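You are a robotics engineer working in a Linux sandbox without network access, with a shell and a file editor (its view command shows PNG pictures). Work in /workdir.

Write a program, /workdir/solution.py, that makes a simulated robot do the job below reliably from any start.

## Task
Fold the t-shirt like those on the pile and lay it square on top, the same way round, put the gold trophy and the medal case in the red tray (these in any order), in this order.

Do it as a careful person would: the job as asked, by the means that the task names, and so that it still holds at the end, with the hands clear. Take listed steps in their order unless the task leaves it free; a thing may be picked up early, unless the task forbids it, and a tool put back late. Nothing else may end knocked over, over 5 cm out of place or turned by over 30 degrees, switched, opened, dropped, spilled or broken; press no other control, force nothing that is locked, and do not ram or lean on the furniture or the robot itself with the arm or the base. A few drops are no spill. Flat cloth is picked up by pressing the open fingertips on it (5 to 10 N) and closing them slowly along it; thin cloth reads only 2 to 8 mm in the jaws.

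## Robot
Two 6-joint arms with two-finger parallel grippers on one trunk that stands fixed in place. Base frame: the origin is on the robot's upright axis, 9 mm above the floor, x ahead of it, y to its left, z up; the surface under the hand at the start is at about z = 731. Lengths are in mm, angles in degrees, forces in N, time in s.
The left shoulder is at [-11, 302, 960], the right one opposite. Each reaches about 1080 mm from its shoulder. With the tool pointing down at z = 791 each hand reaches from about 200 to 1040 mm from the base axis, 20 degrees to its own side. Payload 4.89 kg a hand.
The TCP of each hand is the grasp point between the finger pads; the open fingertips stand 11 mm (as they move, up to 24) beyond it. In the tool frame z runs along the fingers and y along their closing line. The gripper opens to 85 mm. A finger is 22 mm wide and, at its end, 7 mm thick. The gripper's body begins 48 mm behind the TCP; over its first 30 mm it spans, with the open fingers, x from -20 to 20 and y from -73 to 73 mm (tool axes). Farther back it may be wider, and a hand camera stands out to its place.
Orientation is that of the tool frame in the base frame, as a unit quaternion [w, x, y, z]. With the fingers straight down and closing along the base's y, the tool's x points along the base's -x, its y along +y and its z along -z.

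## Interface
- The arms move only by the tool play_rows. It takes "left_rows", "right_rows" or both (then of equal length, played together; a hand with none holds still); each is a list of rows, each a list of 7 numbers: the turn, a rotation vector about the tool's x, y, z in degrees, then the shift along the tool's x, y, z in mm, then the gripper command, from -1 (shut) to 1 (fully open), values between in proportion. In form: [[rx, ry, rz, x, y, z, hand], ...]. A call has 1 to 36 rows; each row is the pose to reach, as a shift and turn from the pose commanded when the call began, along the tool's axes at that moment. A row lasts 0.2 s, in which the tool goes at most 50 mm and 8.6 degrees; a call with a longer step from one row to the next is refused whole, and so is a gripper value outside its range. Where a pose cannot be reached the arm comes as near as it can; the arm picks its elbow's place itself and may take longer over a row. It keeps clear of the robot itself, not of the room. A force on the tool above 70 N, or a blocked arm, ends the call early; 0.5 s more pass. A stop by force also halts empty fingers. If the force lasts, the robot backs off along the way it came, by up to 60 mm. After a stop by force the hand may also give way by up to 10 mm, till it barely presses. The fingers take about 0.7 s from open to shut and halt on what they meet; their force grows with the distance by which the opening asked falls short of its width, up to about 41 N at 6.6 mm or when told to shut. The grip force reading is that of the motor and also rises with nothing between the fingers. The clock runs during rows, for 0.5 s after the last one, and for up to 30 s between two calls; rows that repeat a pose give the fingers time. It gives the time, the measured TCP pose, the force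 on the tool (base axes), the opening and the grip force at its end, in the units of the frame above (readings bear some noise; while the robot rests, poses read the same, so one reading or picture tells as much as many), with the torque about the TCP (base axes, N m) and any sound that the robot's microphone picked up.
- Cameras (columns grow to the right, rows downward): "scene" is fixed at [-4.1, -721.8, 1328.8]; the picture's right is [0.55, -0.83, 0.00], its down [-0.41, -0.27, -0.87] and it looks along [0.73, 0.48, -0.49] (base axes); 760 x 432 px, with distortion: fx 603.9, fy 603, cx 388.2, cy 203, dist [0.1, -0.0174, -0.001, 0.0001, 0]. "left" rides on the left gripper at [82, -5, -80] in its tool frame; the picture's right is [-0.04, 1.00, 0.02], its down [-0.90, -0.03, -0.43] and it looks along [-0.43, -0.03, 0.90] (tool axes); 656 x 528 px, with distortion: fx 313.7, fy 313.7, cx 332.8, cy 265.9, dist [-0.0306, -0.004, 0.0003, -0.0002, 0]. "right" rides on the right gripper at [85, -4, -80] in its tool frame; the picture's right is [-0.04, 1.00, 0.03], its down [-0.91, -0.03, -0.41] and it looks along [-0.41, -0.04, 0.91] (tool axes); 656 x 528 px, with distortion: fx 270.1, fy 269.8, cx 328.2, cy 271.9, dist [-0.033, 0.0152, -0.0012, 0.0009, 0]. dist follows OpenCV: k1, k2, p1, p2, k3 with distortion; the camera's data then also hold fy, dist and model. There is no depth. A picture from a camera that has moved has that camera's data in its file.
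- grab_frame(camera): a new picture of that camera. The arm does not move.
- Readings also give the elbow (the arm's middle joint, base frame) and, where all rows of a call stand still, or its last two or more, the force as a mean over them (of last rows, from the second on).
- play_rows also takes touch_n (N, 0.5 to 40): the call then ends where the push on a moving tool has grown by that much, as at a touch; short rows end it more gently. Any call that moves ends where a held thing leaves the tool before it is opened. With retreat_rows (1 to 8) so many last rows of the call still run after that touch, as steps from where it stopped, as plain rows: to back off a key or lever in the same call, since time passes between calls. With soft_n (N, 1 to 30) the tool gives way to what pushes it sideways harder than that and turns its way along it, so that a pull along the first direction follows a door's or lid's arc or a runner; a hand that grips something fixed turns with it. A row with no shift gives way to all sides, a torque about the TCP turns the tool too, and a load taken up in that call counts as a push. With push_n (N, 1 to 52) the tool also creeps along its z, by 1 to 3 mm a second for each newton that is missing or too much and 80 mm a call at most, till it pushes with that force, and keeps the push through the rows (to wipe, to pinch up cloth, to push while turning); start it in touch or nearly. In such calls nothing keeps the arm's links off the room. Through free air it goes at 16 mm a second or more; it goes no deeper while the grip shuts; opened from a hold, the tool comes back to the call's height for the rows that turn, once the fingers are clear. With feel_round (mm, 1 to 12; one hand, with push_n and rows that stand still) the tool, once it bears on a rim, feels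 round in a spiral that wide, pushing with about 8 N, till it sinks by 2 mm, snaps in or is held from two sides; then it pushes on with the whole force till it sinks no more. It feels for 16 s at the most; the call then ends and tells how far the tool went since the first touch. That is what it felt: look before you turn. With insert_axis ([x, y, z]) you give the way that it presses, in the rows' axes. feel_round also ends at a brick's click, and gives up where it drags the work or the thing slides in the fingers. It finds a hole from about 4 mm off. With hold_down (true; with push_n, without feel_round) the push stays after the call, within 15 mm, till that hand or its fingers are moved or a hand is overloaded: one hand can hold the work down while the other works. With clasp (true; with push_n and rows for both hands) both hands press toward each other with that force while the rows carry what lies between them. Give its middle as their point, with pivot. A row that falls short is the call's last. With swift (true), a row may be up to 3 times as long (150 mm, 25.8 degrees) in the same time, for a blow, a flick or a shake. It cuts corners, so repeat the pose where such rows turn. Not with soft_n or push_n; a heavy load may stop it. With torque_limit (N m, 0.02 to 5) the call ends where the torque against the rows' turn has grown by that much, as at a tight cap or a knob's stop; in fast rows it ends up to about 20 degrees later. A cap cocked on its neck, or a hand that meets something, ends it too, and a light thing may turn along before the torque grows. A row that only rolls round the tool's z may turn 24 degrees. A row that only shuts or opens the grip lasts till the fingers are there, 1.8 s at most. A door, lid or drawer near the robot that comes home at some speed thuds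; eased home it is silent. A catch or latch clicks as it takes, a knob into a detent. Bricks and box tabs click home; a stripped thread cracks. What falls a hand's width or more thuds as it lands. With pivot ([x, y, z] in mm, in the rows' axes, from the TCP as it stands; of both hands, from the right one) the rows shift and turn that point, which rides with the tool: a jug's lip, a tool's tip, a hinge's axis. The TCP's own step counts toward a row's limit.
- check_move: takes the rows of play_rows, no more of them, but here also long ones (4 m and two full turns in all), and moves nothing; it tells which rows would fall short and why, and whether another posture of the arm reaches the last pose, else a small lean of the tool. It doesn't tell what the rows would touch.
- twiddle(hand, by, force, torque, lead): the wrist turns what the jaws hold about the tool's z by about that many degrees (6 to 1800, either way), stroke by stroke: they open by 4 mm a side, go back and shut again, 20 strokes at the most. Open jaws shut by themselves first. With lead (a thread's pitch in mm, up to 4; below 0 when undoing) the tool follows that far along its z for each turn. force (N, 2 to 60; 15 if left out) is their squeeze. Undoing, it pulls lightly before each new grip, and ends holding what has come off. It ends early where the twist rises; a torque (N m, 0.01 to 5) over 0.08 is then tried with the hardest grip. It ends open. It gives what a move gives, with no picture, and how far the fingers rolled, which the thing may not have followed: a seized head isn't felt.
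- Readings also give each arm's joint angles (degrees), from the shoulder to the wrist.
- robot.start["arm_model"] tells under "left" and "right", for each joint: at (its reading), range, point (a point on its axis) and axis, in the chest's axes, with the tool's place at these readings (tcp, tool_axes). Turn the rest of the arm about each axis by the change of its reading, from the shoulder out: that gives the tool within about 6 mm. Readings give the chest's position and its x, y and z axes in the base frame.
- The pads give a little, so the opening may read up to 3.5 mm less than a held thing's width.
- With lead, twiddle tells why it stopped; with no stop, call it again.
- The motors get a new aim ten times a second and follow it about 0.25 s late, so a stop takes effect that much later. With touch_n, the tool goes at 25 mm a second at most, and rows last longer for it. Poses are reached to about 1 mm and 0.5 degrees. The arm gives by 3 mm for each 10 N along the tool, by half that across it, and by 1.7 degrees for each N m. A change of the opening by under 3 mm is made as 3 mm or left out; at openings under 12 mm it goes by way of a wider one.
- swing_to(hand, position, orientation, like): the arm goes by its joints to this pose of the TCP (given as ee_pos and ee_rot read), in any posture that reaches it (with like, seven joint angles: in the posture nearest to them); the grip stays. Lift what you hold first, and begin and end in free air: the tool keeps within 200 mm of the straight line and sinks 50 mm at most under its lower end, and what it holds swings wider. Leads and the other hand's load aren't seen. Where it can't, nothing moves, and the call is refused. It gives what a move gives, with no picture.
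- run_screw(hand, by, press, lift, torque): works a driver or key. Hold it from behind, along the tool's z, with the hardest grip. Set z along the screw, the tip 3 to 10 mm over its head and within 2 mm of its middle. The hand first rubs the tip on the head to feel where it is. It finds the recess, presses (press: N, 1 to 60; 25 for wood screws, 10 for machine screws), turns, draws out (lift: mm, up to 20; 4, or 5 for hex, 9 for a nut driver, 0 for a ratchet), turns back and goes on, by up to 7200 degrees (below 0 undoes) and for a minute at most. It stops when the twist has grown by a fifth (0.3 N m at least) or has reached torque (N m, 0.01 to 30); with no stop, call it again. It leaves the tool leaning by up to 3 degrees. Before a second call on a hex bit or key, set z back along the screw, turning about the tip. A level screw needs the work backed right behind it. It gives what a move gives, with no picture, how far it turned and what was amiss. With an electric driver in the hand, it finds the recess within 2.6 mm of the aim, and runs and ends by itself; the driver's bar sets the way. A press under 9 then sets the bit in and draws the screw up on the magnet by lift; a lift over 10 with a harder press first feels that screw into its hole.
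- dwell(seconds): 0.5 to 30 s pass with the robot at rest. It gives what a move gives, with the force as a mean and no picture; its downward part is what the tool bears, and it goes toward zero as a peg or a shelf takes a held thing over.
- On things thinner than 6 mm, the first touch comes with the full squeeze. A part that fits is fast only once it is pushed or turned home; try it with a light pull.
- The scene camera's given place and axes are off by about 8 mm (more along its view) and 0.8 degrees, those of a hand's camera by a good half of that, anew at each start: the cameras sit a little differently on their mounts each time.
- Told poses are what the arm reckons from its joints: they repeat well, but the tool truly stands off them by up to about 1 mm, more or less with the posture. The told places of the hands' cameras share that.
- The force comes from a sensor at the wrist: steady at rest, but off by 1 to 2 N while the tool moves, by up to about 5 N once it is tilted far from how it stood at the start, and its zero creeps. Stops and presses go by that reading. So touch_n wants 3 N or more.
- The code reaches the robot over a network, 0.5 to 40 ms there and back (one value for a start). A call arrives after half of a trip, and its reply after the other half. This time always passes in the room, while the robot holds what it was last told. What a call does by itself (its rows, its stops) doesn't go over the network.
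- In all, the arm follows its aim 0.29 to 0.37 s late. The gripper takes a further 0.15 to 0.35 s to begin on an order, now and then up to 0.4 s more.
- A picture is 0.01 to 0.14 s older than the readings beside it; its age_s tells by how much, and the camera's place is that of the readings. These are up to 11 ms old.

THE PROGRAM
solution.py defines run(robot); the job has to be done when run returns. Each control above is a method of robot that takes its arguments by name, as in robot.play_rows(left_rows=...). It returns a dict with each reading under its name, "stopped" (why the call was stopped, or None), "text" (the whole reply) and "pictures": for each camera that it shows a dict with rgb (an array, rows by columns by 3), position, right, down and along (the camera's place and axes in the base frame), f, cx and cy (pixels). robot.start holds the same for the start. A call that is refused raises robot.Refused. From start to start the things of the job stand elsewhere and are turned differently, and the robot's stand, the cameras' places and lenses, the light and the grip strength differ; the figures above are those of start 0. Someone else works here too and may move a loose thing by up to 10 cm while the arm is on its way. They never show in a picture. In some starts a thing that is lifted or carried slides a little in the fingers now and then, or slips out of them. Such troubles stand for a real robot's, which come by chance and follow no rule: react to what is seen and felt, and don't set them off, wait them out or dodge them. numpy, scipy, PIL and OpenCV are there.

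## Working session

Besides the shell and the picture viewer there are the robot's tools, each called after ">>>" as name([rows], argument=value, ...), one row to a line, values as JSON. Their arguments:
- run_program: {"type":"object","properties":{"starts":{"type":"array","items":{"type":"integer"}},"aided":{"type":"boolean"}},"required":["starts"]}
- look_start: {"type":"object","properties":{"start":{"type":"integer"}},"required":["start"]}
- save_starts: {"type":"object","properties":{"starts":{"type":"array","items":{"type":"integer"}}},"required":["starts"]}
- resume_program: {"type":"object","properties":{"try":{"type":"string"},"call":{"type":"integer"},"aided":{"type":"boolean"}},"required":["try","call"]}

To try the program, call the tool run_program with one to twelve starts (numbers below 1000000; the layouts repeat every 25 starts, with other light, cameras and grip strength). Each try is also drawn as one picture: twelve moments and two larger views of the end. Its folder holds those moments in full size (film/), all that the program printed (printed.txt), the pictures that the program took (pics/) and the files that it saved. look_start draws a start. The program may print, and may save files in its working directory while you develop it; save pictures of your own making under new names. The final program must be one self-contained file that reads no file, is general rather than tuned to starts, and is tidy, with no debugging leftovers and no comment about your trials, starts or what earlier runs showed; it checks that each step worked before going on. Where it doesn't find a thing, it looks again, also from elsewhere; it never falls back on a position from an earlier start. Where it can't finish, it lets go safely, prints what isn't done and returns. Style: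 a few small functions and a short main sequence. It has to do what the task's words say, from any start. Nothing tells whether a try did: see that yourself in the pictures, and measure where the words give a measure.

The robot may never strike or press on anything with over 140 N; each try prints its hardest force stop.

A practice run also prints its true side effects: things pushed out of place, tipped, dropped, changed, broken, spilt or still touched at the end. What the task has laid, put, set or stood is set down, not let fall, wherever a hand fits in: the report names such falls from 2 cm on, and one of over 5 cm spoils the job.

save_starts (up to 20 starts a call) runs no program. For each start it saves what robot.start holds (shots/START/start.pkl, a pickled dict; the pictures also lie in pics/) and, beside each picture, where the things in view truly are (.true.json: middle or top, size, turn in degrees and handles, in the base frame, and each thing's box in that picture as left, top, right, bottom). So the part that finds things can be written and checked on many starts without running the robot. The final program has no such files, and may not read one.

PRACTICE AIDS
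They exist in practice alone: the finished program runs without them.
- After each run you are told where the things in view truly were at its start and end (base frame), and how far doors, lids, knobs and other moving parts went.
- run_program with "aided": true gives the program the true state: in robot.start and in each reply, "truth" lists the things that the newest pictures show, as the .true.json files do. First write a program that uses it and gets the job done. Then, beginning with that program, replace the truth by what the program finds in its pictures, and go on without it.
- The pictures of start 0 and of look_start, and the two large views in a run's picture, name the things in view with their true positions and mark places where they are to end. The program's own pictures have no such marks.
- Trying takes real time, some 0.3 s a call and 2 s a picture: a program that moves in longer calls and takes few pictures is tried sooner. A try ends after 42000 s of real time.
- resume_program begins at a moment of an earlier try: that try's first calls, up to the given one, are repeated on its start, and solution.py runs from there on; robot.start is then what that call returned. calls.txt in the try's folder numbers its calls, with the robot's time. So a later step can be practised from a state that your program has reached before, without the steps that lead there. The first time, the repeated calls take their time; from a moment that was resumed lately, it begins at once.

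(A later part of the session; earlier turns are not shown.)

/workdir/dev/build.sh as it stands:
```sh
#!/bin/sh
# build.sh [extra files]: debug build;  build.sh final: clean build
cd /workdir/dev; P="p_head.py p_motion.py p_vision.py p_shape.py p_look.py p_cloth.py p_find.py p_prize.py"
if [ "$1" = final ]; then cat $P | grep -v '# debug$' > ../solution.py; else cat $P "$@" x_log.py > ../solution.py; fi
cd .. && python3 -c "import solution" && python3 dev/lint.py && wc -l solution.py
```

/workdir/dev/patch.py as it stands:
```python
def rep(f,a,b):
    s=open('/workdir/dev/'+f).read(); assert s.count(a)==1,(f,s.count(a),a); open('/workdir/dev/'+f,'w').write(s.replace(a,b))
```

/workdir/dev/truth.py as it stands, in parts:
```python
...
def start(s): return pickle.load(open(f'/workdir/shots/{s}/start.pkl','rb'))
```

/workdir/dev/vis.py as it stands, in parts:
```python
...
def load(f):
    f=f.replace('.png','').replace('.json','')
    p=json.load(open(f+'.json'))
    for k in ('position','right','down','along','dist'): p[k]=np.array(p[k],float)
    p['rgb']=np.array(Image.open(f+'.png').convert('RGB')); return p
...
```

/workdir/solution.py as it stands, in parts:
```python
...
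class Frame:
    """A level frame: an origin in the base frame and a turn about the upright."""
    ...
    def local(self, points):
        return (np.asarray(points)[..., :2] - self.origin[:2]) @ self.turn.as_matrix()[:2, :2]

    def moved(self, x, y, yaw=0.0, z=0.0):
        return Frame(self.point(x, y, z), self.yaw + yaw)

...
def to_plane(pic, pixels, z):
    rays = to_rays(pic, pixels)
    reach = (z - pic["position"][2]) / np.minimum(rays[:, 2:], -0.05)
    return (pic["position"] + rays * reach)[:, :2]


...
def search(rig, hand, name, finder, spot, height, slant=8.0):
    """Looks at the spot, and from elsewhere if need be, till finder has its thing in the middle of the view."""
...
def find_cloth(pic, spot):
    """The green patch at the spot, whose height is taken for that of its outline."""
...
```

```bash
cd /workdir/dev && cat p_vision.py p_shape.py p_look.py
```

```text
# ---------------------------------------------------------------- seeing

def camera_axes(pic):
    return np.stack([pic["right"], pic["down"], pic["along"]], 1)


def remounted(pic, fix):
    """The picture with its camera shifted (mm) and turned (degrees) along the camera's own axes."""
    axes = camera_axes(pic)
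    right, down, along = (axes @ Rot.from_rotvec(fix[3:], degrees=True).as_matrix()).T
    return dict(pic, position=pic["position"] + axes @ fix[:3], right=right, down=down, along=along)


def to_pixels(pic, points):
    x, y, z = np.moveaxis((points - pic["position"]) @ camera_axes(pic), -1, 0)
    x, y = x / np.maximum(z, 1), y / np.maximum(z, 1)
    k1, k2, p1, p2, k3 = pic["dist"]
    r = np.minimum(x * x + y * y, 3.5)
    gain = 1 + r * (k1 + r * (k2 + r * k3))
    return np.stack([pic["cx"] + pic["f"] * (x * gain + 2 * p1 * x * y + p2 * (r + 2 * x * x)),
                     pic["cy"] + pic["fy"] * (y * gain + 2 * p2 * x * y + p1 * (r + 2 * y * y))], -1)


def to_rays(pic, pixels):
    lens = np.array([[pic["f"], 0, pic["cx"]], [0, pic["fy"], pic["cy"]], [0, 0, 1]])
    flat = cv2.undistortPoints(np.array(pixels, float).reshape(-1, 1, 2), lens, np.array(pic["dist"]))
    return np.c_[flat[:, 0], np.ones(len(flat))] @ camera_axes(pic).T


def to_plane(pic, pixels, z):
    rays = to_rays(pic, pixels)
    reach = (z - pic["position"][2]) / np.minimum(rays[:, 2:], -0.05)
    return (pic["position"] + rays * reach)[:, :2]


def balanced(pic):
    """The picture's colours as shares of those of its palest parts."""
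    rgb = cv2.GaussianBlur(pic["rgb"].astype(np.float32), (0, 0), 0.8)
    some = rgb[::4, ::4].reshape(-1, 3)
    return rgb / (some[some.min(1) >= np.percentile(some.min(1), 75)].mean(0) + 1)


def top_view(pic, frame, half):
    """Red, green and blue on the frame's plane, a pixel for a millimetre; columns run along x, rows along y."""
    y, x = np.mgrid[-half:half + 1, -half:half + 1]
    spots = frame.origin + np.stack([x, y, 0 * x], -1) @ frame.turn.as_matrix().T
    return cv2.split(cv2.remap(balanced(pic), np.float32(to_pixels(pic, spots)), None, cv2.INTER_LINEAR))


def cloth_mask(pic):
    """The green cloth, at twice the picture's resolution."""
    r, g, b = cv2.split(cv2.resize(balanced(pic), None, fx=2, fy=2))
    mask = (g - r > 0.17 * g + 0.02) & (g - b > 0.06 * g + 0.01)
    mask = cv2.morphologyEx(np.uint8(mask), cv2.MORPH_OPEN, np.ones((3, 3), np.uint8))
    return cv2.morphologyEx(mask, cv2.MORPH_CLOSE, cv2.getStructuringElement(cv2.MORPH_ELLIPSE, (13, 13)))


def cloth_outlines(pic):
    """The outlines of the larger green patches, in pixels."""
    found = cv2.findContours(cloth_mask(pic), cv2.RETR_EXTERNAL, cv2.CHAIN_APPROX_NONE)[0]
    return [sharpened(pic, gaussian_filter1d(c[:, 0] / 2 - 0.25, 3, axis=0, mode="wrap")[::2])
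            for c in found if cv2.contourArea(c) > 6000]


def sharpened(pic, outline):
    """The outline, moved to where the picture's red rises most steeply from the cloth outward."""
    along = np.roll(outline, -2, 0) - np.roll(outline, 2, 0)
    out = along[:, ::-1] * [-1, 1] / (np.hypot(*along.T)[:, None] + 1e-9)
    steps = np.arange(-3, 3.1, 0.5)
    spots = outline[:, None] + out[:, None] * steps[:, None]
    red = map_coordinates(pic["rgb"][..., 0].astype(float), spots.T[::-1], order=1, mode="nearest").T
    rise = np.clip(np.gradient(red, axis=1), 0, None) ** 3 + 1
    return outline + out * gaussian_filter1d(rise @ steps / rise.sum(1), 1, mode="wrap")[:, None]


def depth_in(outline, point):
    """How far the point lies inside the outline; below zero, outside."""
    return cv2.pointPolygonTest(np.float32(outline), (float(point[0]), float(point[1])), True)


def nearest_outline(pic, point):
    """The outline (pixels) of the green patch that lies at this point, or close by."""
    def depth(outline):
        return depth_in(to_plane(pic, outline, point[2]), point)
    return max((outline for outline in cloth_outlines(pic) if depth(outline) > -150), key=depth, default=None)


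def off_line(points, line):
    """The signed distances of points from a closed line that is given as dense points."""
    index = cKDTree(line).query(points)[1]
    along = line[(index + 2) % len(line)] - line[index - 2]
    gap = points - line[index]
    return (gap[:, 0] * along[:, 1] - gap[:, 1] * along[:, 0]) / (np.hypot(*along.T) + 1e-9)


def calibrate(views, z):
    """The cameras' mounting errors that make all views of an outline at the height z agree."""
    def misfit(v, slack):
        fixes = dict(zip(HANDS, v.reshape(2, 6)))
        lines = [to_plane(remounted(pic, fixes[hand]), outline, z) for hand, pic, outline in views]
        gaps = np.concatenate([off_line(line[keep][::4], lines[0]) for line, keep in zip(lines[1:], clear[1:])])
        return np.r_[0.5 * gaps / np.sqrt(1 + (gaps / slack) ** 2), v / ([3, 3, 6, 0.3, 0.3, 0.3] * 2)]

    clear = [in_clear_view(pic, outline) for _, pic, outline in views]
    v = np.zeros(12)
    for slack in (10, 3, 1.2):
        v = least_squares(misfit, v, args=(slack,), x_scale="jac", max_nfev=15).x
    return dict(zip(HANDS, v.reshape(2, 6)))


def in_clear_view(pic, pixels):
    """Which pixels lie neither at the picture's rim nor at something black, such as a finger."""
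    black = cv2.blur(pic["rgb"].max(2), (3, 3)) < 0.4 * np.percentile(pic["rgb"], 85)
    black = cv2.erode(np.uint8(black & (cloth_mask(pic)[::2, ::2] == 0)), np.ones((3, 3), np.uint8))
    black[[0, -1]] = black[:, [0, -1]] = 1
    column, row = np.clip(pixels, 0, np.array(black.shape[::-1]) - 1).astype(int).T
    return cv2.dilate(black, np.ones((11, 11), np.uint8))[row, column] == 0

# ---------------------------------------------------------------- the shirt's shape

def dense(corners, spacing=3.0):
    """Evenly spaced points along a closed line."""
    ring = np.r_[corners, corners[:1]]
    run = np.r_[0, np.cumsum(np.hypot(*np.diff(ring, axis=0).T))]
    return np.stack([np.interp(np.arange(0, run[-1], spacing), run, c) for c in ring.T], 1)


SHIRT = dense(np.r_[HALF_SHIRT, HALF_SHIRT[-2:0:-1] * [1, -1]], 6.0)


def fit_pattern(pattern, outline, guesses):
    """The frame that lays most of the pattern on the outline, and the share of it that then does."""
    tree = cKDTree(dense(outline, 1.0))

    def misses(v):
        return tree.query(v[:2] + pattern @ Frame([0, 0, 0], v[2]).turn.as_matrix()[:2, :2].T)[0]

    def settle(guess):
        v = np.r_[guess.origin[:2], guess.yaw]
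        for slack in (20, 6, 3):
            v = least_squares(misses, v, loss="cauchy", f_scale=slack, x_scale=[1, 1, 0.3], max_nfev=20).x
        return v

    v = max(map(settle, guesses), key=lambda v: np.mean(misses(v) < 5))
    return Frame([*v[:2], guesses[0].origin[2]], v[2]), np.mean(misses(v) < 5)


def fit_box(outline, z):
    """The middle frame and the half sizes of a roughly oblong outline; x is the axis that points ahead."""
    points = dense(outline)
    chords = np.roll(points, -12, 0) - points
    angles = np.degrees(np.arctan2(chords[:, 1], chords[:, 0]))
    yaw = np.degrees(np.angle(np.exp(4j * np.radians(angles)).sum())) / 4
    for slack in (12, 8, 8):
        off = (angles - yaw + 45) % 90 - 45
        yaw += np.average(off, weights=np.exp(-(off / slack) ** 2))
    frame = Frame([*points.mean(0), z], yaw)
    x, y = frame.local(points).T
    right, left = np.percentile(y[abs(x) < 0.3 * np.ptp(x)], [20, 80])
    return frame.moved((x.max() + x.min()) / 2, (left + right) / 2), np.array([np.ptp(x), left - right]) / 2

# ---------------------------------------------------------------- looking round

Sight = namedtuple("Sight", "frame half")                        # a thing's middle and half sizes
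Cloth = namedtuple("Cloth", "frame half outline print_ahead")    # also whether its print lies on the far half


def aside(hand, spot):
    """Where the other hand waits while this one works at the spot."""
    other, side = ("right", -1) if hand == "left" else ("left", 1)
    return {other: Frame([520, side * max(400, side * spot.origin[1] + 380), TABLE], 0).pose(0, 0, 260, OPEN)}


def look(rig, hand, spot, height, slant=8.0):
    """A picture in which the hand's camera has a free view of the spot, so many degrees off upright."""
    back = (height + 114) * np.tan(np.radians(slant)) - 70
    pose = spot.pose(-back, 0, height, OPEN, 0, (max(19 - slant, 0), 0))
    rig.travel({hand: rig.in_reach(hand, pose, spot.origin), **aside(hand, spot)})
    return rig.picture(hand)


def search(rig, hand, name, finder, spot, height, slant=8.0):
    """Looks at the spot, and from elsewhere if need be, till finder has its thing in the middle of the view."""
    detours = [(0, 0, 50), (0, 0, -50), (-130, 0, 0), (0, 170, 30), (0, -170, -30), (70, 0, 0), (0, 0, 90)]
    aim, seen = spot, None
    for _ in range(11):
        found = finder(look(rig, hand, aim, height, slant), aim)
        seen = found or seen
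        middle = found and spot.origin + np.clip(found.frame.origin - spot.origin, (-200, -300, 0), (130, 300, 0))
        if found and np.hypot(*aim.local(middle)) > 40:
            aim = Frame(middle, np.clip(aim.yaw, -50, 50))
        elif not found and detours:
            x, y, yaw = detours.pop(0)
            aim = Frame(spot.origin + [x, y, 0], yaw)
        else:
            break
    if not seen:
        raise Trouble(f"the {name} can't be found")
    return seen


def find_cloth(pic, spot):
    """The green patch at the spot, whose height is taken for that of its outline."""
    pixels = nearest_outline(pic, spot.origin)
    if pixels is not None:
        outline = to_plane(pic, pixels, spot.origin[2])
        frame, half = fit_box(outline, spot.origin[2])
        near, far = np.array_split(top_view(pic, frame, 65)[0], 2, axis=1)
        return Cloth(frame, half, outline, far.std() > near.std())


def see_shirt(rig, spot, thickness=CLOTH, height=400):
    """The shirt on the board; its frame lies in the board's top."""
    sight = search(rig, "left", "t-shirt", find_cloth, spot.moved(0, 0, z=thickness), height)
    return sight._replace(frame=sight.frame.moved(0, 0, z=-thickness))


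def survey(rig):
    """Finds the shirt, feels the board's height through it and trues the hands' cameras on its outline."""
    spot = see_shirt(rig, Frame([*rig.pose("left").tip[:2], TABLE], 0)).frame
    views = []
    for hand, x, y, yaw, height in (("left", 0, 0, 0, 416), ("left", 0, 0, -80, 376), ("left", -50, 120, 60, 266),
                                    ("right", -40, -60, 60, 356), ("right", -60, -200, -10, 296)):
        pic = look(rig, hand, spot.moved(x, y, yaw), height)
        views.append((hand, pic, nearest_outline(pic, spot.origin)))
    rig.travel({"right": spot.pose(-60, 0, 30, 42)})
    rig.press(["right"], 5)
    height = rig.pose("right").tip[2]
    rig.lift(["right"], 60)
    rig.fix = calibrate([view for view in views if view[2] is not None], height + CLOTH)
    return Frame([*spot.origin[:2], height], spot.yaw)
```

```bash
cd /workdir/dev && cat p_cloth.py p_find.py p_prize.py; ls
```

```text
# ---------------------------------------------------------------- handling cloth

Grip = namedtuple("Grip", "frame yaw")    # where the inner finger goes, x toward the cloth's edge; the tool's turn

# Two ways to let go, as steps of (onward, up). The first sweeps a limp edge flat. The second rises before it goes
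# on, as a finger that has got in between the layers would drag the shirt along.
SWEEP_OUT = [(0, 3)] * 3 + [(13, 8), (22, 19), (30, 43), (32, 83)]
DRAW_OUT = [(-3, 3)] * 3 + [(-3, 10), (-3, 20), (0, 32), (8, 45), (18, 60), (24, 83)]


def shoulder_grips(neck, splay):
    """Grips on both sides of the neck, with the cameras outward and the jaws splayed toward the corners."""
    return {hand: Grip(neck.moved(0, 72 * side), (splay - 90) * side) for hand, side in zip(HANDS, (1, -1))}


def pinch(rig, grips, gap, lean=0.0, thinnest=1.0):
    """Gathers the cloth toward the inner fingers. Tells whether all hands hold it, and lets go if not."""
    jaws = {hand: grip.frame.moved(0, 0, turned_near(grip.yaw + 90, 0, 180)) for hand, grip in grips.items()}
    ready = {hand: rig.in_reach(hand, jaws[hand].pose(gap / 2, 0, 8, gap, 90 * np.sign(grip.yaw), (lean, 0)),
                                level=True) for hand, grip in grips.items()}
    if not rig.travel({hand: raised(pose, 20) for hand, pose in ready.items()}):
        raise Trouble("the hands can't get at the t-shirt")
    rig.press(grips, 6)
    rig.move({hand: [Pose(rig.pose(hand).tip - grips[hand].frame.turn.apply([shut * gap / 2, 0, 0]), pose.rot,
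                          gap * (1 - shut)) for shut in np.minimum(np.arange(9) / 6, 1)]
              for hand, pose in ready.items()}, push_n=6)
    if min(map(rig.opening, grips)) >= thinnest:
        return True
    rig.move({hand: [raised(pose, 3)] * 4 + [raised(pose, 60)] for hand, pose in ready.items()})
    return False


def fold_over(rig, grips, spans, z, rows):
    """Takes the held edge over in an arch, each hand by its span, and lets go of it at the height z."""
    def arch(grip, span):
        way = [grip.frame.pose(-span * (0.375 * (1 - np.cos(np.pi * u)) + 0.25 * u), 0,
                               0.35 * span * np.sin(np.pi * u) + 2 + (z - 2) * u, 0, grip.yaw, (-35 * u, 0))
               for u in np.arange(1, rows + 1) / rows]
        return way + [grip.frame.pose(-span - x, 0, z + up, 22, grip.yaw, (-35, 0)) for x, up in SWEEP_OUT]
    follow_through(rig, {hand: arch(grip, spans[hand]) for hand, grip in grips.items()})


def follow_through(rig, ways):
    """Plays the ways to their end; after a stop, it goes on from a little further along."""
    hand = next(iter(ways))
    while ways[hand] and not rig.move(ways):
        ways = {name: way[rig.progress(hand, ways[hand]) + 2:] for name, way in ways.items()}


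def slide(rig, hand, start, shift, turn, gap, force):
    """Presses the fingers on the cloth at the frame start, and shifts and turns it on what it lies on."""
    if not rig.travel({hand: start.pose(0, 0, 35, gap), **aside(hand, start)}):
        raise Trouble("the hand can't get at the t-shirt")
    rig.press([hand], force)
    tip = rig.pose(hand).tip
    way = [Frame(tip + np.r_[shift[:2], 0] * u, start.yaw + turn * u).pose(0, 0, 0, gap) for u in (0.5, 1)]
    rig.move({hand: way}, step=12, push_n=force)
    rig.lift([hand], 60)

# ---------------------------------------------------------------- folding the shirt


def brush(rig, shirt, point, heading, length):
    """Skims the shut fingers over the shirt and out past this point of it, which turns a flap back."""
    hand = "left" if point[1] > -70 else "right"
    line = shirt.moved(*point, heading)
    yaw = turned_near(90, (-30 if hand == "left" else 20) - heading, 180)
    if rig.travel({hand: line.pose(-length, 0, 25, 3, yaw), **aside(hand, line)}):
        rig.move({hand: [line.pose(-length, 0, 7, 3, yaw)]}, step=6)
        rig.move({hand: [line.pose(15, 0, 6, 3, yaw), line.pose(20, 0, 40, 3, yaw)]}, step=25)


def pull_sleeve(rig, shirt, outline, side):
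    """Slides a sleeve that lies flat but out of place to where it belongs. Tells whether there was one."""
    guesses = [shirt.moved(32, 169 * side, turn * side).moved(-32, -169 * side) for turn in (-20, 0, 20, 40)]
    sleeve, fit = fit_pattern(SHIRT[SHIRT[:, 1] * side > 180], outline, guesses)
    start, end = sleeve.moved(95, 208 * side), shirt.moved(95, 208 * side)
    shift = end.origin - start.origin
    if fit < 0.8 or np.linalg.norm(shift) < 10:
        return False
    start = Frame(start.origin, turned_near(start.yaw + 90, -90 * side, 180))
    slide(rig, "left" if side > 0 else "right", start, shift * (1 + 8 / np.linalg.norm(shift)),
          shirt.yaw - sleeve.yaw, 50, 3.5)
    return True


def pull_home(rig, shirt, home):
    """Slides the whole shirt to the frame home, by the part of it that leads the way."""
    lead = 0.8 * SHIRT[(SHIRT @ shirt.local(home.origin) / np.hypot(*SHIRT.T)).argmax()]
    start = shirt.moved(*lead)
    slide(rig, "left", start, home.point(*lead) - start.origin, home.yaw - shirt.yaw, 40, 4)


def spread(rig, shirt):
    """Smooths the shirt out till it fills the pattern, and keeps it in its place. Gives its frame and outline."""
    brushed, home = [], None
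    for attempts_left in range(7, -1, -1):
        sight = see_shirt(rig, shirt)
        guesses = [shirt] + [sight.frame.moved(x, 0, yaw) for x, yaw in ((0, -10), (0, 10), (45, 0), (-45, 0))]
        shirt, _ = fit_pattern(SHIRT, sight.outline, guesses)
        home = home or shirt
        if attempts_left and np.hypot(*home.local(shirt.origin)) > 22:
            print('spread', shirt.origin, shirt.yaw, _, 'astray')  # debug
            pull_home(rig, shirt, home)
            shirt = home
            continue
        outline = shirt.local(sight.outline)
        bare = np.array([-depth_in(outline, point) for point in SHIRT])
        bare[(SHIRT[:, 0] < 0) & (bare < 45)] = 0
        worst = SHIRT[bare.argmax()]
        print('spread', shirt.origin, shirt.yaw, _, worst, bare.max())  # debug
        if bare.max() < 13 or not attempts_left:
            break
        if any(pull_sleeve(rig, shirt, sight.outline, side) for side in (1, -1)):
            continue
        if any(np.hypot(*(worst - point)) < 60 and bare.max() > 0.85 * depth for point, depth in brushed):
            break
        near = SHIRT[(np.hypot(*(SHIRT - worst).T) < 120) & (bare > bare.max() / 2)]
        outward = (near - outline[cKDTree(outline).query(near)[1]]).sum(0)
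        brush(rig, shirt, worst, np.degrees(np.arctan2(outward[1], outward[0])), max(2 * bare.max() + 30, 110))
        brushed.append((worst, bare.max()))
    if bare.max() > 90:
        raise Trouble("the t-shirt won't lie flat")
    return shirt, sight.outline


def fold_side(rig, shirt, outline, side, crease):
    """Folds the sleeve and the flank in along the crease, and again whatever then still sticks out."""
    x, y = shirt.local(outline).T
    holds = {"left": (113, 180), "right": (x[y * side > 135].min() + 24, 139)}
    for _ in range(4):
        grips = {hand: Grip(shirt.moved(x, y * side, 90 * side), -90 * side) for hand, (x, y) in holds.items()}
        held = pinch(rig, grips, 42)
        if held:
            fold_over(rig, grips, {hand: 2 * (y - crease) - 4 for hand, (_, y) in holds.items()}, 14, 14)
        outline = see_shirt(rig, shirt).outline
        shirt, _ = fit_pattern(np.maximum(SHIRT[SHIRT[:, 1] * side < 55], (-np.inf, -crease)), outline, [shirt])
        points = shirt.local(outline) * [1, side]
        out = points[points[:, 1] > crease + 35]
        print('side', side, held, shirt.origin, shirt.yaw, _, points[:, 1].max())  # debug
        if not len(out):
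            return shirt, outline
        if held:
            zones = {"left": out[out[:, 0] > 0], "right": out[out[:, 0] < -170]}
            tips = {hand: zone[zone[:, 1] > zone[:, 1].max() - 25] for hand, zone in zones.items() if len(zone)}
            holds = {hand: (tip[:, 0].mean(), tip[:, 1].max() - 28) for hand, tip in (tips or {"left": out}).items()}
    raise Trouble("a side of the t-shirt won't stay folded")


def fold_in_half(rig, shirt):
    """Lays the collar end over on the hem, which brings the chest on top."""
    for _ in range(3):
        strip, half, *_ = see_shirt(rig, shirt, 6)
        print('strip', strip.origin, strip.yaw, 2 * half)  # debug
        grips = shoulder_grips(strip.moved(half[0] - 48, 0), 30)
        if pinch(rig, grips, 46):
            fold_over(rig, grips, dict.fromkeys(HANDS, 2 * half[0] - 94), 22, 18)
            return strip.moved(-half[0] / 2, 0)
    raise Trouble("the collar end can't be picked up")


def turn_round(rig, spot, pile):
    """Checks the folded shirt's size, and turns it on the board till it lies the same way round as the pile."""
    for _ in range(3):
        pack = see_shirt(rig, spot, 12, 280)
        print('pack', pack.frame.origin, pack.frame.yaw, 2 * pack.half)  # debug
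        if max(abs(pack.half - pile.half)) > 25:
            raise Trouble("the t-shirt hasn't come out at the size of those on the pile")
        if pack.print_ahead == pile.print_ahead:
            return pack.frame, pack.half
        middle = pack.frame.origin
        spot = pack.frame.moved(max(20, 430 - middle[0]), np.clip(100 - middle[1], -80, 0))
        slide(rig, "left", pack.frame.moved(0, 0, 35), spot.origin - middle, -183, OPEN, 5)
    raise Trouble("the folded t-shirt won't turn round")


def see_pile(rig, spot):
    pile = search(rig, "right", "pile", find_cloth, spot, 240)
    print('pile', pile.frame.origin, pile.frame.yaw, 2 * pile.half)  # debug
    return pile


def carry(grip, start, edge, length):
    """A hand's way with the shirt: up till this length hangs, across, and down so that it lies from the edge on."""
    y = start.local(grip.frame.origin)[1]
    way = [start.pose(-0.6 * length * (1 - np.cos(a)), y, (length + 12) * np.sin(a), 0, grip.yaw, (5 * np.cos(a), 0))
           for a in np.pi / 2 * (np.arange(1, 11) / 10) ** 1.3]
    here, there = way[-1], edge.pose(0, y, length - 8, 0, grip.yaw)
    way += [raised(between(here, there, (1 - np.cos(np.pi * u)) / 2), 55 * np.sin(np.pi * u) ** 0.6)
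            for u in np.arange(1, 17) / 16]
    way.append(edge.pose(19, y, length - 9, 0, grip.yaw))
    end = edge.moved(length + 10, y, z=13)
    for u in np.arange(13) / 12:
        back, up = (2 - u - np.sin(np.pi / 2 * u)) / 2, (1 - u + np.cos(np.pi / 2 * u)) / 2
        way.append(end.pose((35 - length) * back, 0, (length - 25) * up, 0, grip.yaw, (30 * u, 0)))
    return way + [end.pose(x, 0, up, 22, grip.yaw, (30, 0)) for x, up in DRAW_OUT]


def lay_on_pile(rig, spot, pile):
    """Carries the folded shirt to the pile by shoulders and hem together, and checks that it lies square on it."""
    for bite in (59, 66, 73, 80):
        spot, half = turn_round(rig, spot, pile)
        pile = see_pile(rig, pile.frame)
        start, edge = spot.moved(half[0] - bite, 0), pile.frame.moved(6 - half[0], 0, z=PILE_TOP)
        grips = shoulder_grips(start, 0)
        if pinch(rig, grips, bite + 2, lean=5, thinnest=4.6):
            break
    else:
        raise Trouble("the folded t-shirt can't be picked up")
    follow_through(rig, {hand: carry(grip, start, edge, 2 * half[0] - bite) for hand, grip in grips.items()})
    both = pile.frame.local(see_pile(rig, pile.frame.moved(0, 0, z=PILE_TOP + 15)).outline)
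    print('end', both.min(0), both.max(0))  # debug
    if (abs(both).max(0) - pile.half).max() > 25:
        raise Trouble("the t-shirt doesn't lie square on the pile")
    return pile


def fold_shirt(rig):
    """Folds the shirt and lays it on the pile, whose frame it gives."""
    board = survey(rig)
    pile = see_pile(rig, board.moved(-130, -440, z=PILE_RIM))
    shirt, outline = spread(rig, board)
    for side in (-1, 1):
        shirt, outline = fold_side(rig, shirt, outline, side, pile.half[1] + 2)
    pack = fold_in_half(rig, shirt)
    return lay_on_pile(rig, pack, pile).frame

# ---------------------------------------------------------------- finding the prizes and the tray

def ring_mean(image, inner, outer):
    """For each pixel, the mean of the image in a ring round it."""
    radius = np.hypot(*np.mgrid[-outer:outer + 1, -outer:outer + 1])
    ring = np.float32((radius >= inner) & (radius < outer))
    return cv2.filter2D(np.float32(image), -1, ring / ring.sum())


def sample(image, spots):
    """The image at spots that are given as complex numbers."""
    return map_coordinates(image, [spots.imag, spots.real], order=1)


def find_tray(pic, spot):
    """The tray as a red oblong of the right size; its frame's x points ahead and its y along it."""
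    r, g, b = cv2.split(balanced(pic))
    red = cv2.morphologyEx(np.uint8((r > 1.7 * g + 0.03) & (b - g > -0.12 * r)), cv2.MORPH_OPEN, np.ones((3, 3)))
    for patch in cv2.findContours(red, cv2.RETR_EXTERNAL, cv2.CHAIN_APPROX_SIMPLE)[0]:
        foot, rim = (cv2.convexHull(np.float32(to_plane(pic, patch, spot.origin[2] + z))) for z in (0, RIM))
        area, both = cv2.intersectConvexConvex(foot, rim)
        if area > 9000:
            middle, size, yaw = cv2.minAreaRect(both)
            if area > 0.88 * np.prod(size) and 85 < min(size) < 135 and 115 < max(size) < 170:
                frame = Frame([*middle, spot.origin[2]], turned_near(yaw + 90 * (size[0] > size[1]), 0, 180))
                return Sight(frame, np.sort(size) / 2)


def find_case(pic, spot):
    """The case by the gold disc on its navy lid, and by its edges round that; its frame's x runs along it."""
    r, g, b = top_view(pic, spot.moved(0, 0, z=CASE), 220)
    cool = (b - r) / (b + r + 0.05)
    likely = (ring_mean(cool < -0.1, 0, 9) > 0.9) & (ring_mean(cool > 0.03, 15, 20) > 0.75)
    _, score, _, (column, row) = cv2.minMaxLoc((ring_mean(cool, 13, 18) - ring_mean(cool, 0, 13)) * likely)
    if score > 0.25:
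        disc = spot.moved(column - 220, row - 220)
        foot = complex(*disc.local(pic["position"])) * CASE / (pic["position"][2] - disc.origin[2])
        sides = np.repeat([1, 1j, -1, -1j], 15)
        square = sides * (1 + 1j * np.tile(np.linspace(-0.9, 0.9, 15), 4))
        axes = np.outer(np.arange(24, 33), np.exp(1j * np.radians(np.arange(0, 360, 2)))).reshape(-1, 1)
        lids = complex(column, row) + axes * (square.real + DISC + 1j * CASE_WIDTH * square.imag)
        feet = lids + foot * ((axes * sides / foot).real > 0)
        edges = np.sqrt(gaussian_gradient_magnitude(np.log(r + g + 0.1), 1))
        axis = axes[(sample(edges, lids) + sample(edges, feet)).sum(1).argmax(), 0]
        middle = disc.moved(0, 0, np.angle(axis, deg=True)).moved(DISC * abs(axis), 0)
        return Sight(middle, abs(axis) * np.array([1, CASE_WIDTH]))


def find_trophy(pic, spot):
    """The cup as a round patch of deep, glinting gold; its frame's x runs through the handles."""
    r, g, b = top_view(pic, spot.moved(0, 0, z=TROPHY), 220)
    gold = (b < 0.42 * r - 0.01) & (g > b + 0.1 * r) & (g < 1.15 * r)
    likely = (ring_mean(g * g, 0, 17) > 1.08 * ring_mean(g, 0, 17) ** 2) & (ring_mean(gold, 19, 29) < 0.3)
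    _, score, _, cup = cv2.minMaxLoc((ring_mean(gold, 0, 17) - ring_mean(gold, 19, 29)) * likely)
    if score > 0.58:
        spokes = complex(*cup) + np.outer(np.exp(1j * np.radians(np.arange(0, 360, 3))), np.arange(22, 27))
        around = np.stack([sample(r - b, spokes), sample(b, spokes)])
        spikes = abs(around - median_filter(around, (1, 15, 1), mode="wrap")).sum((0, 2))
        handles = gaussian_filter1d(spikes, 2, mode="wrap").reshape(2, -1).prod(0).argmax()
        return Sight(spot.moved(cup[0] - 220, cup[1] - 220, 3 * handles), np.array([27, 20]))

# ---------------------------------------------------------------- putting the prizes away

# How each is found and from what slant, its height, the fingertips' height on it, and where and how it
# goes in the tray: how far toward an end, as a share of half the tray's length, and with what turn.
Prize = namedtuple("Prize", "name find slant height hold end turn")
PRIZES = (Prize("gold trophy", find_trophy, 6, TROPHY, 44, -0.5, 0),
          Prize("medal case", find_case, 32, CASE, 2, 0.43, -90))


def has_moved(rig, prize, frame):
    """Whether a glance from where the hand is shows the prize somewhere else."""
    now = prize.find(rig.picture("right"), frame)
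    print('glance', now and frame.local(now.frame.origin))  # debug
    return bool(now) and np.hypot(*frame.local(now.frame.origin)) > 11


def pick_up(rig, prize, sight, heading):
    """Grips the prize across its width, or its length if that way is blocked. Gives the hand's turn, if it holds."""
    for turn, width in ((0, 2 * sight.half[1]), (90, 2 * sight.half[0])):
        frame = Frame(sight.frame.origin, turned_near(sight.frame.yaw + turn, heading, 180))
        grip = raised(rig.in_reach("right", frame.pose(0, 0, prize.hold + CARRY, min(width + 25, OPEN))), -CARRY)
        above = raised(grip, prize.height - prize.hold + 30)
        if not rig.travel({"right": above}):
            continue
        if has_moved(rig, prize, frame):
            break
        if lower(rig, grip, step=5, slack=8):
            rig.move({"right": [rig.pose("right")._replace(gap=gap) for gap in (width + 16, width + 8, 0, 0, 0)]})
            if 0.6 * width < rig.opening("right") < width + 22:
                return frame.yaw
        rig.move({"right": [rig.pose("right")._replace(gap=grip.gap)] * 3 + [above]}, step=20)
    return None


def lower(rig, pose, step=2.5, slack=15):
    """Lowers the right hand to the pose or till it touches. Tells whether it got about that far."""
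    rig.move({"right": [pose]}, step, touch_n=4)
    return rig.pose("right").tip[2] < pose.tip[2] + slack


def carry_to_tray(rig, yaw, place, tray):
    """Carries the held prize just over the tray's rim and sets it down; if the way is blocked, it puts it back."""
    grip = rig.pose("right")
    end = Pose(np.r_[place.origin[:2], grip.tip[2] + 1], Frame([0, 0, 0], place.yaw - yaw).turn * grip.rot, 0)
    entry = between(grip, end, 0.6)._replace(tip=np.r_[tray.point(0, tray.local(grip.tip)[1] / 2)[:2], end.tip[2]])
    way = [raised(pose, CARRY) for pose in (grip, entry, end)]
    if not (rig.move({"right": way}, step=20) and lower(rig, end)) and not rig.dropped():
        stop = rig.pose("right")
        rig.move({"right": [raised(stop, way[0].tip[2] - stop.tip[2]), way[0]]}, step=20)
        lower(rig, grip)
    rig.move({"right": [rig.pose("right")._replace(gap=rig.opening("right") + more) for more in (4, 9, 14, 14, 14)]})
    rig.lift(["right"], 80)


def put_in_tray(rig, prize, spot):
    """Puts the prize in its end of the tray, and tries again till it is seen there. Gives the tray's frame."""
    place = None
    for _ in range(6):
        spot, half = search(rig, "right", "red tray", find_tray, spot, 200)
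        print('tray', spot.origin, spot.yaw, 2 * half)  # debug
        sight = search(rig, "right", prize.name, prize.find, spot.moved(0, 20 if place else 140), 160, prize.slant)
        print(prize.name, sight.frame.origin, sight.frame.yaw, 2 * sight.half)  # debug
        at = spot.local(sight.frame.origin)
        if all(abs(at) < half - 12) and at[1] / (prize.end * half[1]) > 0.6:
            return spot
        yaw = pick_up(rig, prize, sight, spot.yaw + prize.turn / 4)
        if yaw is not None:
            place = spot.moved(0, prize.end * half[1], prize.turn)
            carry_to_tray(rig, yaw, place, spot)
    raise Trouble(f"the {prize.name} isn't seen in the tray")

# ---------------------------------------------------------------- the job


def stand_clear(rig):
    """Sets down whatever a hand still holds, and takes both hands up and away."""
    for hand in HANDS:
        if rig.gap[hand] == 0 and rig.opening(hand) > 1:
            rig.move({hand: [raised(rig.pose(hand), min(0, TABLE + 20 - rig.pose(hand).tip[2]))]}, step=5, touch_n=4)
            rig.move({hand: [rig.pose(hand)._replace(gap=rig.opening(hand) + 20)] * 4})
    middle = Frame([0, 0, 0], 0)
    rig.travel({**aside("left", middle), **aside("right", middle)})


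def attempt(rig, step, *details):
    """Gives what the step gives; if it can't be done, says why, lets go and gives None."""
    try:
        return step(rig, *details)
    except (Trouble, rig.robot.Refused) as trouble:
        print(f"Stopped, as {trouble}.")
        stand_clear(rig)


def run(robot):
    rig = Rig(robot)
    pile = attempt(rig, fold_shirt)
    if not pile:
        print("Not done: the t-shirt doesn't lie folded on the pile.")
    for prize in PRIZES:
        if not (pile and attempt(rig, put_in_tray, prize, pile.moved(220, -80, z=-PILE_RIM))):
            print(f"Not done: the {prize.name} isn't in the tray.")
    stand_clear(rig)
build.sh
e1.py
e10.py
e11.py
e12.py
e13.py
e14.py
e15.py
e16.py
e17.py
e2.py
e3.py
e4.py
e5.py
e6.py
e7.py
e8.py
e9.py
ends.py
lib0.py
lint.py
logs.py
mk11.py
mk15.py
mk16.py
mont.py
o9.npy
p_cloth.py
p_find.py
p_find_old.txt
p_head.py
p_look.py
p_motion.py
p_prize.py
p_shape.py
p_vision.py
patch.py
seq.py
show.py
side.py
stages.py
t15.pkl
t_cal.py
t_case.py
t_case2.py
t_prize.py
truth.py
vis.py
x_common.py
x_log.py
```

```bash
cd /workdir && ls; ls runs 2>/dev/null | tail -5; grep -rl "left the tool" --include=log.txt --include=printed.txt --include=calls.txt . | head; cat dev/ends.py; cat dev/x_log.py; cat dev/lint.py
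```

```text
dev
pics
runs
shots
solution.py
start0
v
039_start93
039_start97
039_start99
040_start97
041_start97
./runs/012_start10/log.txt
./runs/008_start16/log.txt
./runs/007_start17/log.txt
./runs/007_start10/log.txt
./runs/039_start83/log.txt
./runs/012_start9/log.txt
./runs/012_start17/log.txt
./runs/008_start12/log.txt
./runs/007_start6/log.txt
./runs/007_start20/log.txt
#!/usr/bin/env python3
"""ends.py RUN: the picture of the pile after the lay-down, for runs of the final build (height from the pile's width)"""
import sys,re; sys.path.insert(0,'/workdir/dev'); sys.path.insert(0,'/workdir')
from vis import *
import solution as S
out=[]
for d in sorted(glob.glob(f'/workdir/runs/{sys.argv[1]}_*'),key=lambda d:int(re.search(r'start(\d+)',d)[1])):
    F=[f for f in sorted(glob.glob(d+'/pics/*.png')) if '/000_' not in f]
    k=max(i for i,f in enumerate(F) if 'left' in f)
    if len(F)<k+3: print(d,'no end'); continue
    n=lambda f:int(os.path.basename(f)[:3])
    j=k+1
    while n(F[j+1])-n(F[j])<5: j+=1
    p=load(F[j]); z=778
    for _ in range(2):
        c=S.to_plane(p,[[p['cx'],p['cy']-60]],z)[0]
        pile=S.find_cloth(p,S.Frame([*c,z],0)); z=p['position'][2]-(p['position'][2]-z)*np.mean([110,90]/pile.half)
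    H=150;R=.5
    im=np.ascontiguousarray(top(load(F[j+1]),pile.frame.origin,pile.frame.yaw,z+24,H,R)); X=114.5
    for m,c in ((0,(255,255,0)),(15,(255,0,0))):
        cv2.rectangle(im,(int((H-94.5-m)/R),int((H-X-m)/R)),(int((H+94.5+m)/R),int((H+X+m)/R)),c,1)
    out.append((os.path.basename(d)+f' z{z:.0f}',im))
mont(out,'/workdir/v/m.jpg',4,380)

class Logged:
    def __init__(s, robot):
        import sys, time
        sys.stdout = open('log.txt', 'w', buffering=1); np.set_printoptions(precision=1, suppress=True, linewidth=200)
        s.r, s.start, s.Refused, s.n, s.t0, s.time = robot, robot.start, robot.Refused, 0, time.time(), time.time
    def __getattr__(s, name):
        def call(**kw):
            l = getattr(s.r, name)(**kw); s.n += 1
            if name in ('grab_frame', 'check_move'):
                t = [t for t in l.get('truth', []) if t['name'] == 'green t-shirt']
                print(f'#{s.n}', name, kw.get('camera', l['text']), *([t[0]['top_z'], np.array(t[0]['own_corners'], int).tolist()] if t and name == 'grab_frame' else []))
            else:
                odd = [x for x in l['text'].split('\n') if x.split(':')[0].split(' ')[0] not in ('clock', 'chest') and not x.startswith(('left_', 'right_', 'left joints', 'right joints'))]
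                print(f"#{s.n} t={l['clock']:.1f}/{s.time()-s.t0:.0f}", *[f'{k}={v}' for k, v in kw.items() if 'rows' not in k],
                      *[f"{h[0]}{np.array(l[h+'_ee_pos'])} F{l[h+'_wrist_force'][2]} o{l[h+'_opening']}" for h in HANDS if h + '_rows' in kw or kw.get('hand') == h], *['!! ' + x for x in odd])
            return l
        return call
_run = run
def run(robot): _run(Logged(robot))
import symtable, builtins, sys, ast
src=open('/workdir/solution.py').read()
top=symtable.symtable(src,'s','exec')
defined={s.get_name() for s in top.get_symbols() if s.is_assigned() or s.is_imported() or s.is_namespace()}
used=set()
def walk(t):
    for s in t.get_symbols():
        if s.is_global() and s.is_referenced():
            used.add(s.get_name())
            if s.get_name() not in defined and not hasattr(builtins,s.get_name()): print('UNDEFINED',s.get_name(),'in',t.get_name())
    for c in t.get_children(): walk(c)
walk(top)
print('unused',defined-used-{'run'})
tree=ast.parse(src)
meths={n.name for c in tree.body if isinstance(c,ast.ClassDef) and c.name=='Rig' for n in c.body if isinstance(n,ast.FunctionDef)}|{'robot','state','gap','fix','base'}
for n in ast.walk(tree):
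    if isinstance(n,ast.Attribute) and isinstance(n.value,ast.Name) and n.value.id=='rig' and n.attr not in meths: print('rig.',n.attr,n.lineno)
print('long lines',[i+1 for i,l in enumerate(src.split('\n')) if len(l)>120][:10])
```

```bash
cd /workdir && grep -r "left the tool" --include=log.txt runs | cut -c1-330; echo; cat runs/039_start97/log.txt | cut -c1-200 | sed -n 60,125p
```

```text
runs/012_start10/log.txt:#61 t=131.8/1183 l[466.6  33.9 803.6] F-0.7 o85.3 !! stopped in row 4 (left hand): the held thing left the tool; the commanded pose is now the measured one
runs/008_start16/log.txt:#47 t=106.7/1228 l[563.8 221.8 801.5] F0.0 o85.2 !! stopped in row 4 (left hand): the held thing left the tool; the commanded pose is now the measured one
runs/007_start17/log.txt:#17 t=30.8/145 l[590.1 147.8 803.6] F-0.5 o30.0 r[ 670.1 -272.4  801.2] F-1.1 o12.0 !! stopped in row 1 (left hand): the held thing left the tool; the commanded pose is now the measured one
runs/007_start10/log.txt:#17 t=30.2/125 l[645.4  13.4 797.9] F-0.7 o30.3 r[287.5 -78.6 796.2] F-0.2 o11.2 !! stopped in row 1 (right hand): the held thing left the tool; the commanded pose is now the measured one
runs/007_start10/log.txt:#24 t=43.3/195 l[392.4  15.9 797.7] F-0.7 o30.3 r[ 615.2 -209.1  797.4] F0.5 o11.6 !! stopped in row 1 (right hand): the held thing left the tool; the commanded pose is now the measured one
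runs/039_start83/log.txt:#99 t=199.4/1801 r[ 838.  -131.7  808.4] F0.7 o28.1 !! stopped in row 6 (right hand): the held thing left the tool; the commanded pose is now the measured one
runs/012_start9/log.txt:#63 t=135.3/1236 l[468.8 137.3 811.3] F-0.2 o85.2 !! stopped in row 4 (left hand): the held thing left the tool; the commanded pose is now the measured one
runs/012_start17/log.txt:#56 t=123.7/1136 l[496.   25.5 806.6] F-0.2 o85.2 !! stopped in row 4 (left hand): the held thing left the tool; the commanded pose is now the measured one
runs/008_start12/log.txt:#56 t=120.9/1381 l[422.  266.6 861.4] F-0.6 o4.0 r[434.8 121.7 860.1] F-0.6 o0.0 !! stopped in row 4 (right hand): the held thing left the tool; the commanded pose is now the measured one
runs/007_start6/log.txt:#17 t=30.2/162 l[699.4 403.6 807.3] F-0.4 o11.6 r[767.9 113.  808. ] F0.2 o29.6 !! stopped in row 1 (left hand): the held thing left the tool; the commanded pose is now the measured one
runs/007_start6/log.txt:#31 t=56.9/307 l[795.9 309.9 807.5] F-0.2 o11.6 r[547.5 128.1 807.6] F-0.4 o30.0 !! stopped in row 1 (left hand): the held thing left the tool; the commanded pose is now the measured one
runs/007_start20/log.txt:#17 t=30.2/146 l[728.8 -22.4 800.8] F0.0 o27.6 r[ 320.5 -151.9  795.8] F-0.4 o11.5 !! stopped in row 1 (right hand): the held thing left the tool; the commanded pose is now the measured one
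runs/008_start14/log.txt:#46 t=105.5/1108 l[552.4 251.  820.5] F-0.3 o85.1 !! stopped in row 4 (left hand): the held thing left the tool; the commanded pose is now the measured one

#54 t=115.7/962 push_n=5 l[538.8 129.1 767.8] F4.7 o86.0
#55 t=117.1/980 l[538.3 129.5 826. ] F-0.5 o85.1
#56 t=122.0/983 l[ 558.8  130.3 1063.3] F-0.6 o85.1 r[ 520.1 -399.9 1028.8] F0.2 o85.1
#57 grab_frame left
pack [540.1 129.7 747.4] 4.236628627998185 [219.4 188.1]
#58 t=124.2/986 l[ 517.9  399.8 1027.8] F0.0 o85.1 r[ 551.1 -246.8 1042.3] F0.4 o85.1
#59 grab_frame right
pile [ 525.5 -247.8  778.4] 3.39429879806727 [220.8 180.5]
#60 t=128.7/990 l[619.  208.1 799.8] F0.4 o61.2 r[629.5  64.2 800.3] F0.5 o60.0
#61 t=131.1/1016 touch_n=3 r[630.   64.3 771.3] F2.6 o60.5 !! stopped in row 9 (right hand): the force on the tool changed by as much as was asked; the commanded pose now lies on the row's line, as fa
#62 t=133.3/1093 touch_n=3 l[619.2 208.  772. ] F1.8 o61.6 !! stopped in row 9 (left hand): the force on the tool changed by as much as was asked; the commanded pose now lies on the row's line, as far
#63 t=135.2/1171 push_n=6 l[619.6 207.6 770. ] F6.0 o62.1 r[629.6  64.1 770.4] F5.2 o60.7
#64 t=138.3/1255 push_n=6 l[589.9 205.4 778.7] F8.3 o10.8 r[600.6  62.4 778.5] F5.5 o8.7
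#65 t=146.2/1512 l[ 565.3 -173.7  875.3] F0.3 o10.3 r[ 575.8 -316.9  879.2] F0.4 o8.5
#66 t=149.5/1604 l[ 622.7 -168.5  906.2] F0.0 o22.3 r[ 632.5 -313.4  905.9] F1.1 o22.1
#67 t=153.1/1606 l[ 519.5  399.9 1030.1] F0.0 o85.1 r[ 550.9 -246.4 1067.2] F0.2 o85.1
#68 grab_frame right
pile [ 527.4 -247.8  803.4] 4.215908807586166 [221.2 186.7]
end [-109.6 -100.3] [112.   96.9]
#69 t=155.4/1609 l[ 520.5  400.1 1029.1] F-0.1 o85.1 r[ 780.2 -312.8  970.1] F0.8 o85.1
#70 grab_frame right
tray [ 764.7 -292.5  747.4] 2.402941942214966 [100.6 150.9]
#71 t=157.2/1611 l[ 519.5  399.8 1029.1] F-0.3 o85.1 r[ 805.6 -150.8  931.3] F0.5 o85.1
#72 grab_frame right
gold trophy [ 760.8 -174.6  747.4] 179.40294194221497 [54 40]
#73 t=158.7/1613 r[ 760.6 -174.6  869.7] F0.1 o65.1
#74 grab_frame right
glance [-3. -0.]
#75 t=161.6/1616 touch_n=4 r[ 761.  -174.5  815.4] F0.0 o65.1
#76 t=163.8/1618 r[ 760.9 -174.5  815.6] F1.0 o36.8
#77 t=166.4/1621 r[ 765.3 -328.4  852.7] F-0.7 o36.8
#78 t=170.2/1625 touch_n=4 r[ 766.3 -328.5  819.6] F-0.2 o36.8 !! stopped in row 15 (right hand): the force on the tool changed by as much as was asked; the commanded pose now lies on the row's line, 
#79 t=172.6/1627 r[ 766.3 -328.5  819.6] F0.0 o50.4
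#80 t=174.2/1629 r[ 766.3 -328.3  899.3] F-0.6 o50.4
#81 t=175.7/1630 l[ 519.6  399.7 1029. ] F-0.1 o85.1 r[ 794.9 -290.8  970.7] F0.2 o85.1
#82 grab_frame right
tray [ 765.2 -292.4  747.4] 2.458285331726074 [101.3 149.9]
#83 t=177.1/1632 l[ 520.1  400.4 1029.3] F-0.3 o85.1 r[ 810.8 -270.7  931. ] F0.5 o85.1
#84 grab_frame right
#85 t=178.6/1634 l[ 520.3  400.1 1028.5] F0.1 o85.1 r[ 813.9 -327.   930.5] F0.3 o85.1
#86 grab_frame right
gold trophy [ 766.8 -329.4  747.4] 2.458285331726074 [54 40]
#87 t=180.0/1635 l[ 519.9  399.7 1029.3] F-0.5 o85.1 r[ 780.3 -312.7  971.4] F-0.1 o85.1
#88 grab_frame right
tray [ 764.9 -292.6  747.4] 2.3788580894470215 [100.7 150.3]
#89 t=182.1/1638 l[ 519.9  400.2 1029.3] F-0.1 o85.1 r[ 657.6 -157.9  932. ] F-0.1 o85.1
#90 grab_frame right
#91 t=183.5/1640 l[ 519.9  400.1 1029.2] F-0.1 o85.1 r[ 613.1 -121.   931.1] F-0.2 o85.1
#92 grab_frame right
medal case [ 714.8 -116.6  747.4] 8.378858089447021 [58.  45.8]
#93 t=185.4/1642 r[ 715.3 -116.9  821.2] F0.1 o71.3
#94 grab_frame right
glance [-0.4  0. ]
#95 t=188.1/1644 touch_n=4 r[ 714.9 -116.2  773.6] F0.2 o71.3
#96 t=191.3/1647 r[ 714.8 -116.2  773.7] F-0.1 o46.7
#97 t=195.0/1651 r[ 762.7 -257.1  810.3] F-0.9 o46.7
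#98 t=198.7/1656 touch_n=4 r[ 763.5 -257.   777.9] F0.3 o46.7 !! stopped in row 15 (right hand): the force on the tool changed by as much as was asked; the commanded pose now lies on the row's line, a
#99 t=201.1/1658 r[ 763.5 -257.   777.8] F0.3 o60.7
#100 t=202.7/1660 r[ 763.7 -256.8  857.5] F-0.6 o60.7
#101 t=206.1/1663 l[ 520.   400.1 1029.2] F-0.1 o85.1 r[ 795.2 -291.6  971.7] F-0.1 o84.9
#102 grab_frame right
tray [ 765.3 -292.5  747.4] 2.5258095264434814 [101.4 149.9]
#103 t=208.0/1665 l[ 519.9  400.1 1029.2] F-0.1 o85.1 r[ 663.7 -276.2  930.7] F0.0 o84.9
#104 grab_frame right
medal case [ 766.3 -247.1  747.4] 92.52580952644348 [54.  42.7]
#105 t=210.1/1668 l[ 519.8  399.5 1028.5] F-0.3 o85.1 r[ 519.6 -399.9 1029.1] F0.3 o84.9
```

```bash
cd /workdir/dev && ./build.sh final && cat > t_end.py <<'E'
import sys,re; sys.path.insert(0,'/workdir/dev'); sys.path.insert(0,'/workdir')
from vis import *
import solution as S
np.set_printoptions(precision=1, suppress=True)
for run in sys.argv[1:]:
  for d in sorted(glob.glob(f'/workdir/runs/{run}_*'),key=lambda d:int(re.search(r'start(\d+)',d)[1])):
    F=[f for f in sorted(glob.glob(d+'/pics/*.png')) if '/000_' not in f]
    k=max(i for i,f in enumerate(F) if 'left' in f)
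    if len(F)<k+3: print(d,'no end'); continue
    n=lambda f:int(os.path.basename(f)[:3])
    j=k+1
    while n(F[j+1])-n(F[j])<5: j+=1
    p=load(F[j]); z=778
    for _ in range(3):
        c=S.to_plane(p,[[p['cx'],p['cy']-60]],z)[0]
        pile=S.find_cloth(p,S.Frame([*c,z],0)); z=p['position'][2]-(p['position'][2]-z)*np.mean([110,90]/pile.half)
    top_=S.find_cloth(load(F[j+1]),pile.frame.moved(0,0,z=25))
    both=pile.frame.local(top_.outline)
    h=p['position'][2]-z
    print(os.path.basename(d),abs(both).max(0)-pile.half, abs(pile.frame.local(pile.outline)).max(0)*h/(h+25)-pile.half, top_.half/pile.half*100, pile.print_ahead, top_.print_ahead)
E
python3 t_end.py 027 030 039
```

```text
unused set()
long lines []
804 solution.py
027_start76 [1.3 5.6] [-7.1 -4.5] [ 99.2 102.6] False False
027_start77 [2.4 6.1] [-7.2 -4.2] [101.3 104.9] False False
027_start78 [3.1 5. ] [-7.1 -4.4] [ 99.2 103.9] False False
027_start81 [1.9 4.1] [-6.9 -4.1] [100.  101.9] False False
027_start84 [ 2.  12.9] [-7.2 -4.5] [100.  105.7] False False
027_start85 [0.1 8.3] [-7.2 -4.2] [ 98.6 105.1] False False
027_start88 [-2.2  9.5] [-7.1 -4.5] [ 97.  105.7] False False
027_start92 [9.3 8.3] [-7.  -4.6] [101.7 104. ] False False
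/workdir/runs/027_start93 no end
027_start95 [2.3 6.6] [-7.  -4.2] [ 98.9 105.2] False False
027_start96 [-0.3  8.9] [-7.3 -4.5] [ 97.1 103.9] False False
027_start98 [ 7.2 10. ] [-6.9 -4.3] [100.7 103.7] False False
030_start75 [ 0.3 10.5] [-7.2 -4.5] [100.3 106.7] False False
030_start79 [ 5.4 10.4] [-7.1 -4.5] [100.7 103.5] False False
/workdir/runs/030_start80 no end
030_start82 [11.2  5.4] [-7.2 -4.2] [103.1 103. ] False False
030_start83 [34.4 28.4] [-7.3 -4.5] [112.1 105.9] False False
030_start86 [11.4  6.5] [-7.1 -4.6] [102.4 100.6] False False
030_start87 [ 1.1 12. ] [-7. -4.] [ 98.3 105.7] False False
030_start89 [0.6 7.8] [-7.2 -4.6] [98.  99.9] False False
030_start90 [ 7.6 16.5] [-7.2 -4.6] [ 98.6 106.1] False False
030_start91 [ 9.8 10.8] [-7.1 -4.2] [102.4 108.9] False False
030_start94 [1.4 8.8] [-7.2 -4.1] [100.5 103.9] False False
030_start118 [1.2 8.9] [-7.1 -4.3] [ 98.7 108.2] False False
039_start80 [ 2.5 12. ] [-7.  -4.4] [101.2 103.4] False False
039_start83 [8.4 7.9] [-7.2 -4.4] [102.5 105.6] False False
039_start93 [-1.3 10.2] [-7.  -4.3] [ 97.5 104. ] False False
039_start97 [1.5 9.7] [-7.1 -4.4] [100.3 103.4] False False
039_start99 [3.6 4.6] [-7.1 -4.1] [100.4  99.3] False False
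039_start109 [ 5.5 20.7] [-6.9 -4.4] [103.2 109.6] False False
039_start111 [7.5 7.2] [-7.  -4.7] [101.7 100.4] False False
```

```bash
cd /workdir/dev && python3 - <<'E'
from patch import rep
rep('p_cloth.py','''    if (abs(both).max(0) - pile.half).max() > 25:
''','''    if not -2 < (abs(both).max(0) - pile.half).max() < 25:    # a pile that hasn't grown would seem to have shrunk
''')
E
./build.sh
```

```text
unused set()
long lines [826, 828, 829, 830]
834 solution.py
```

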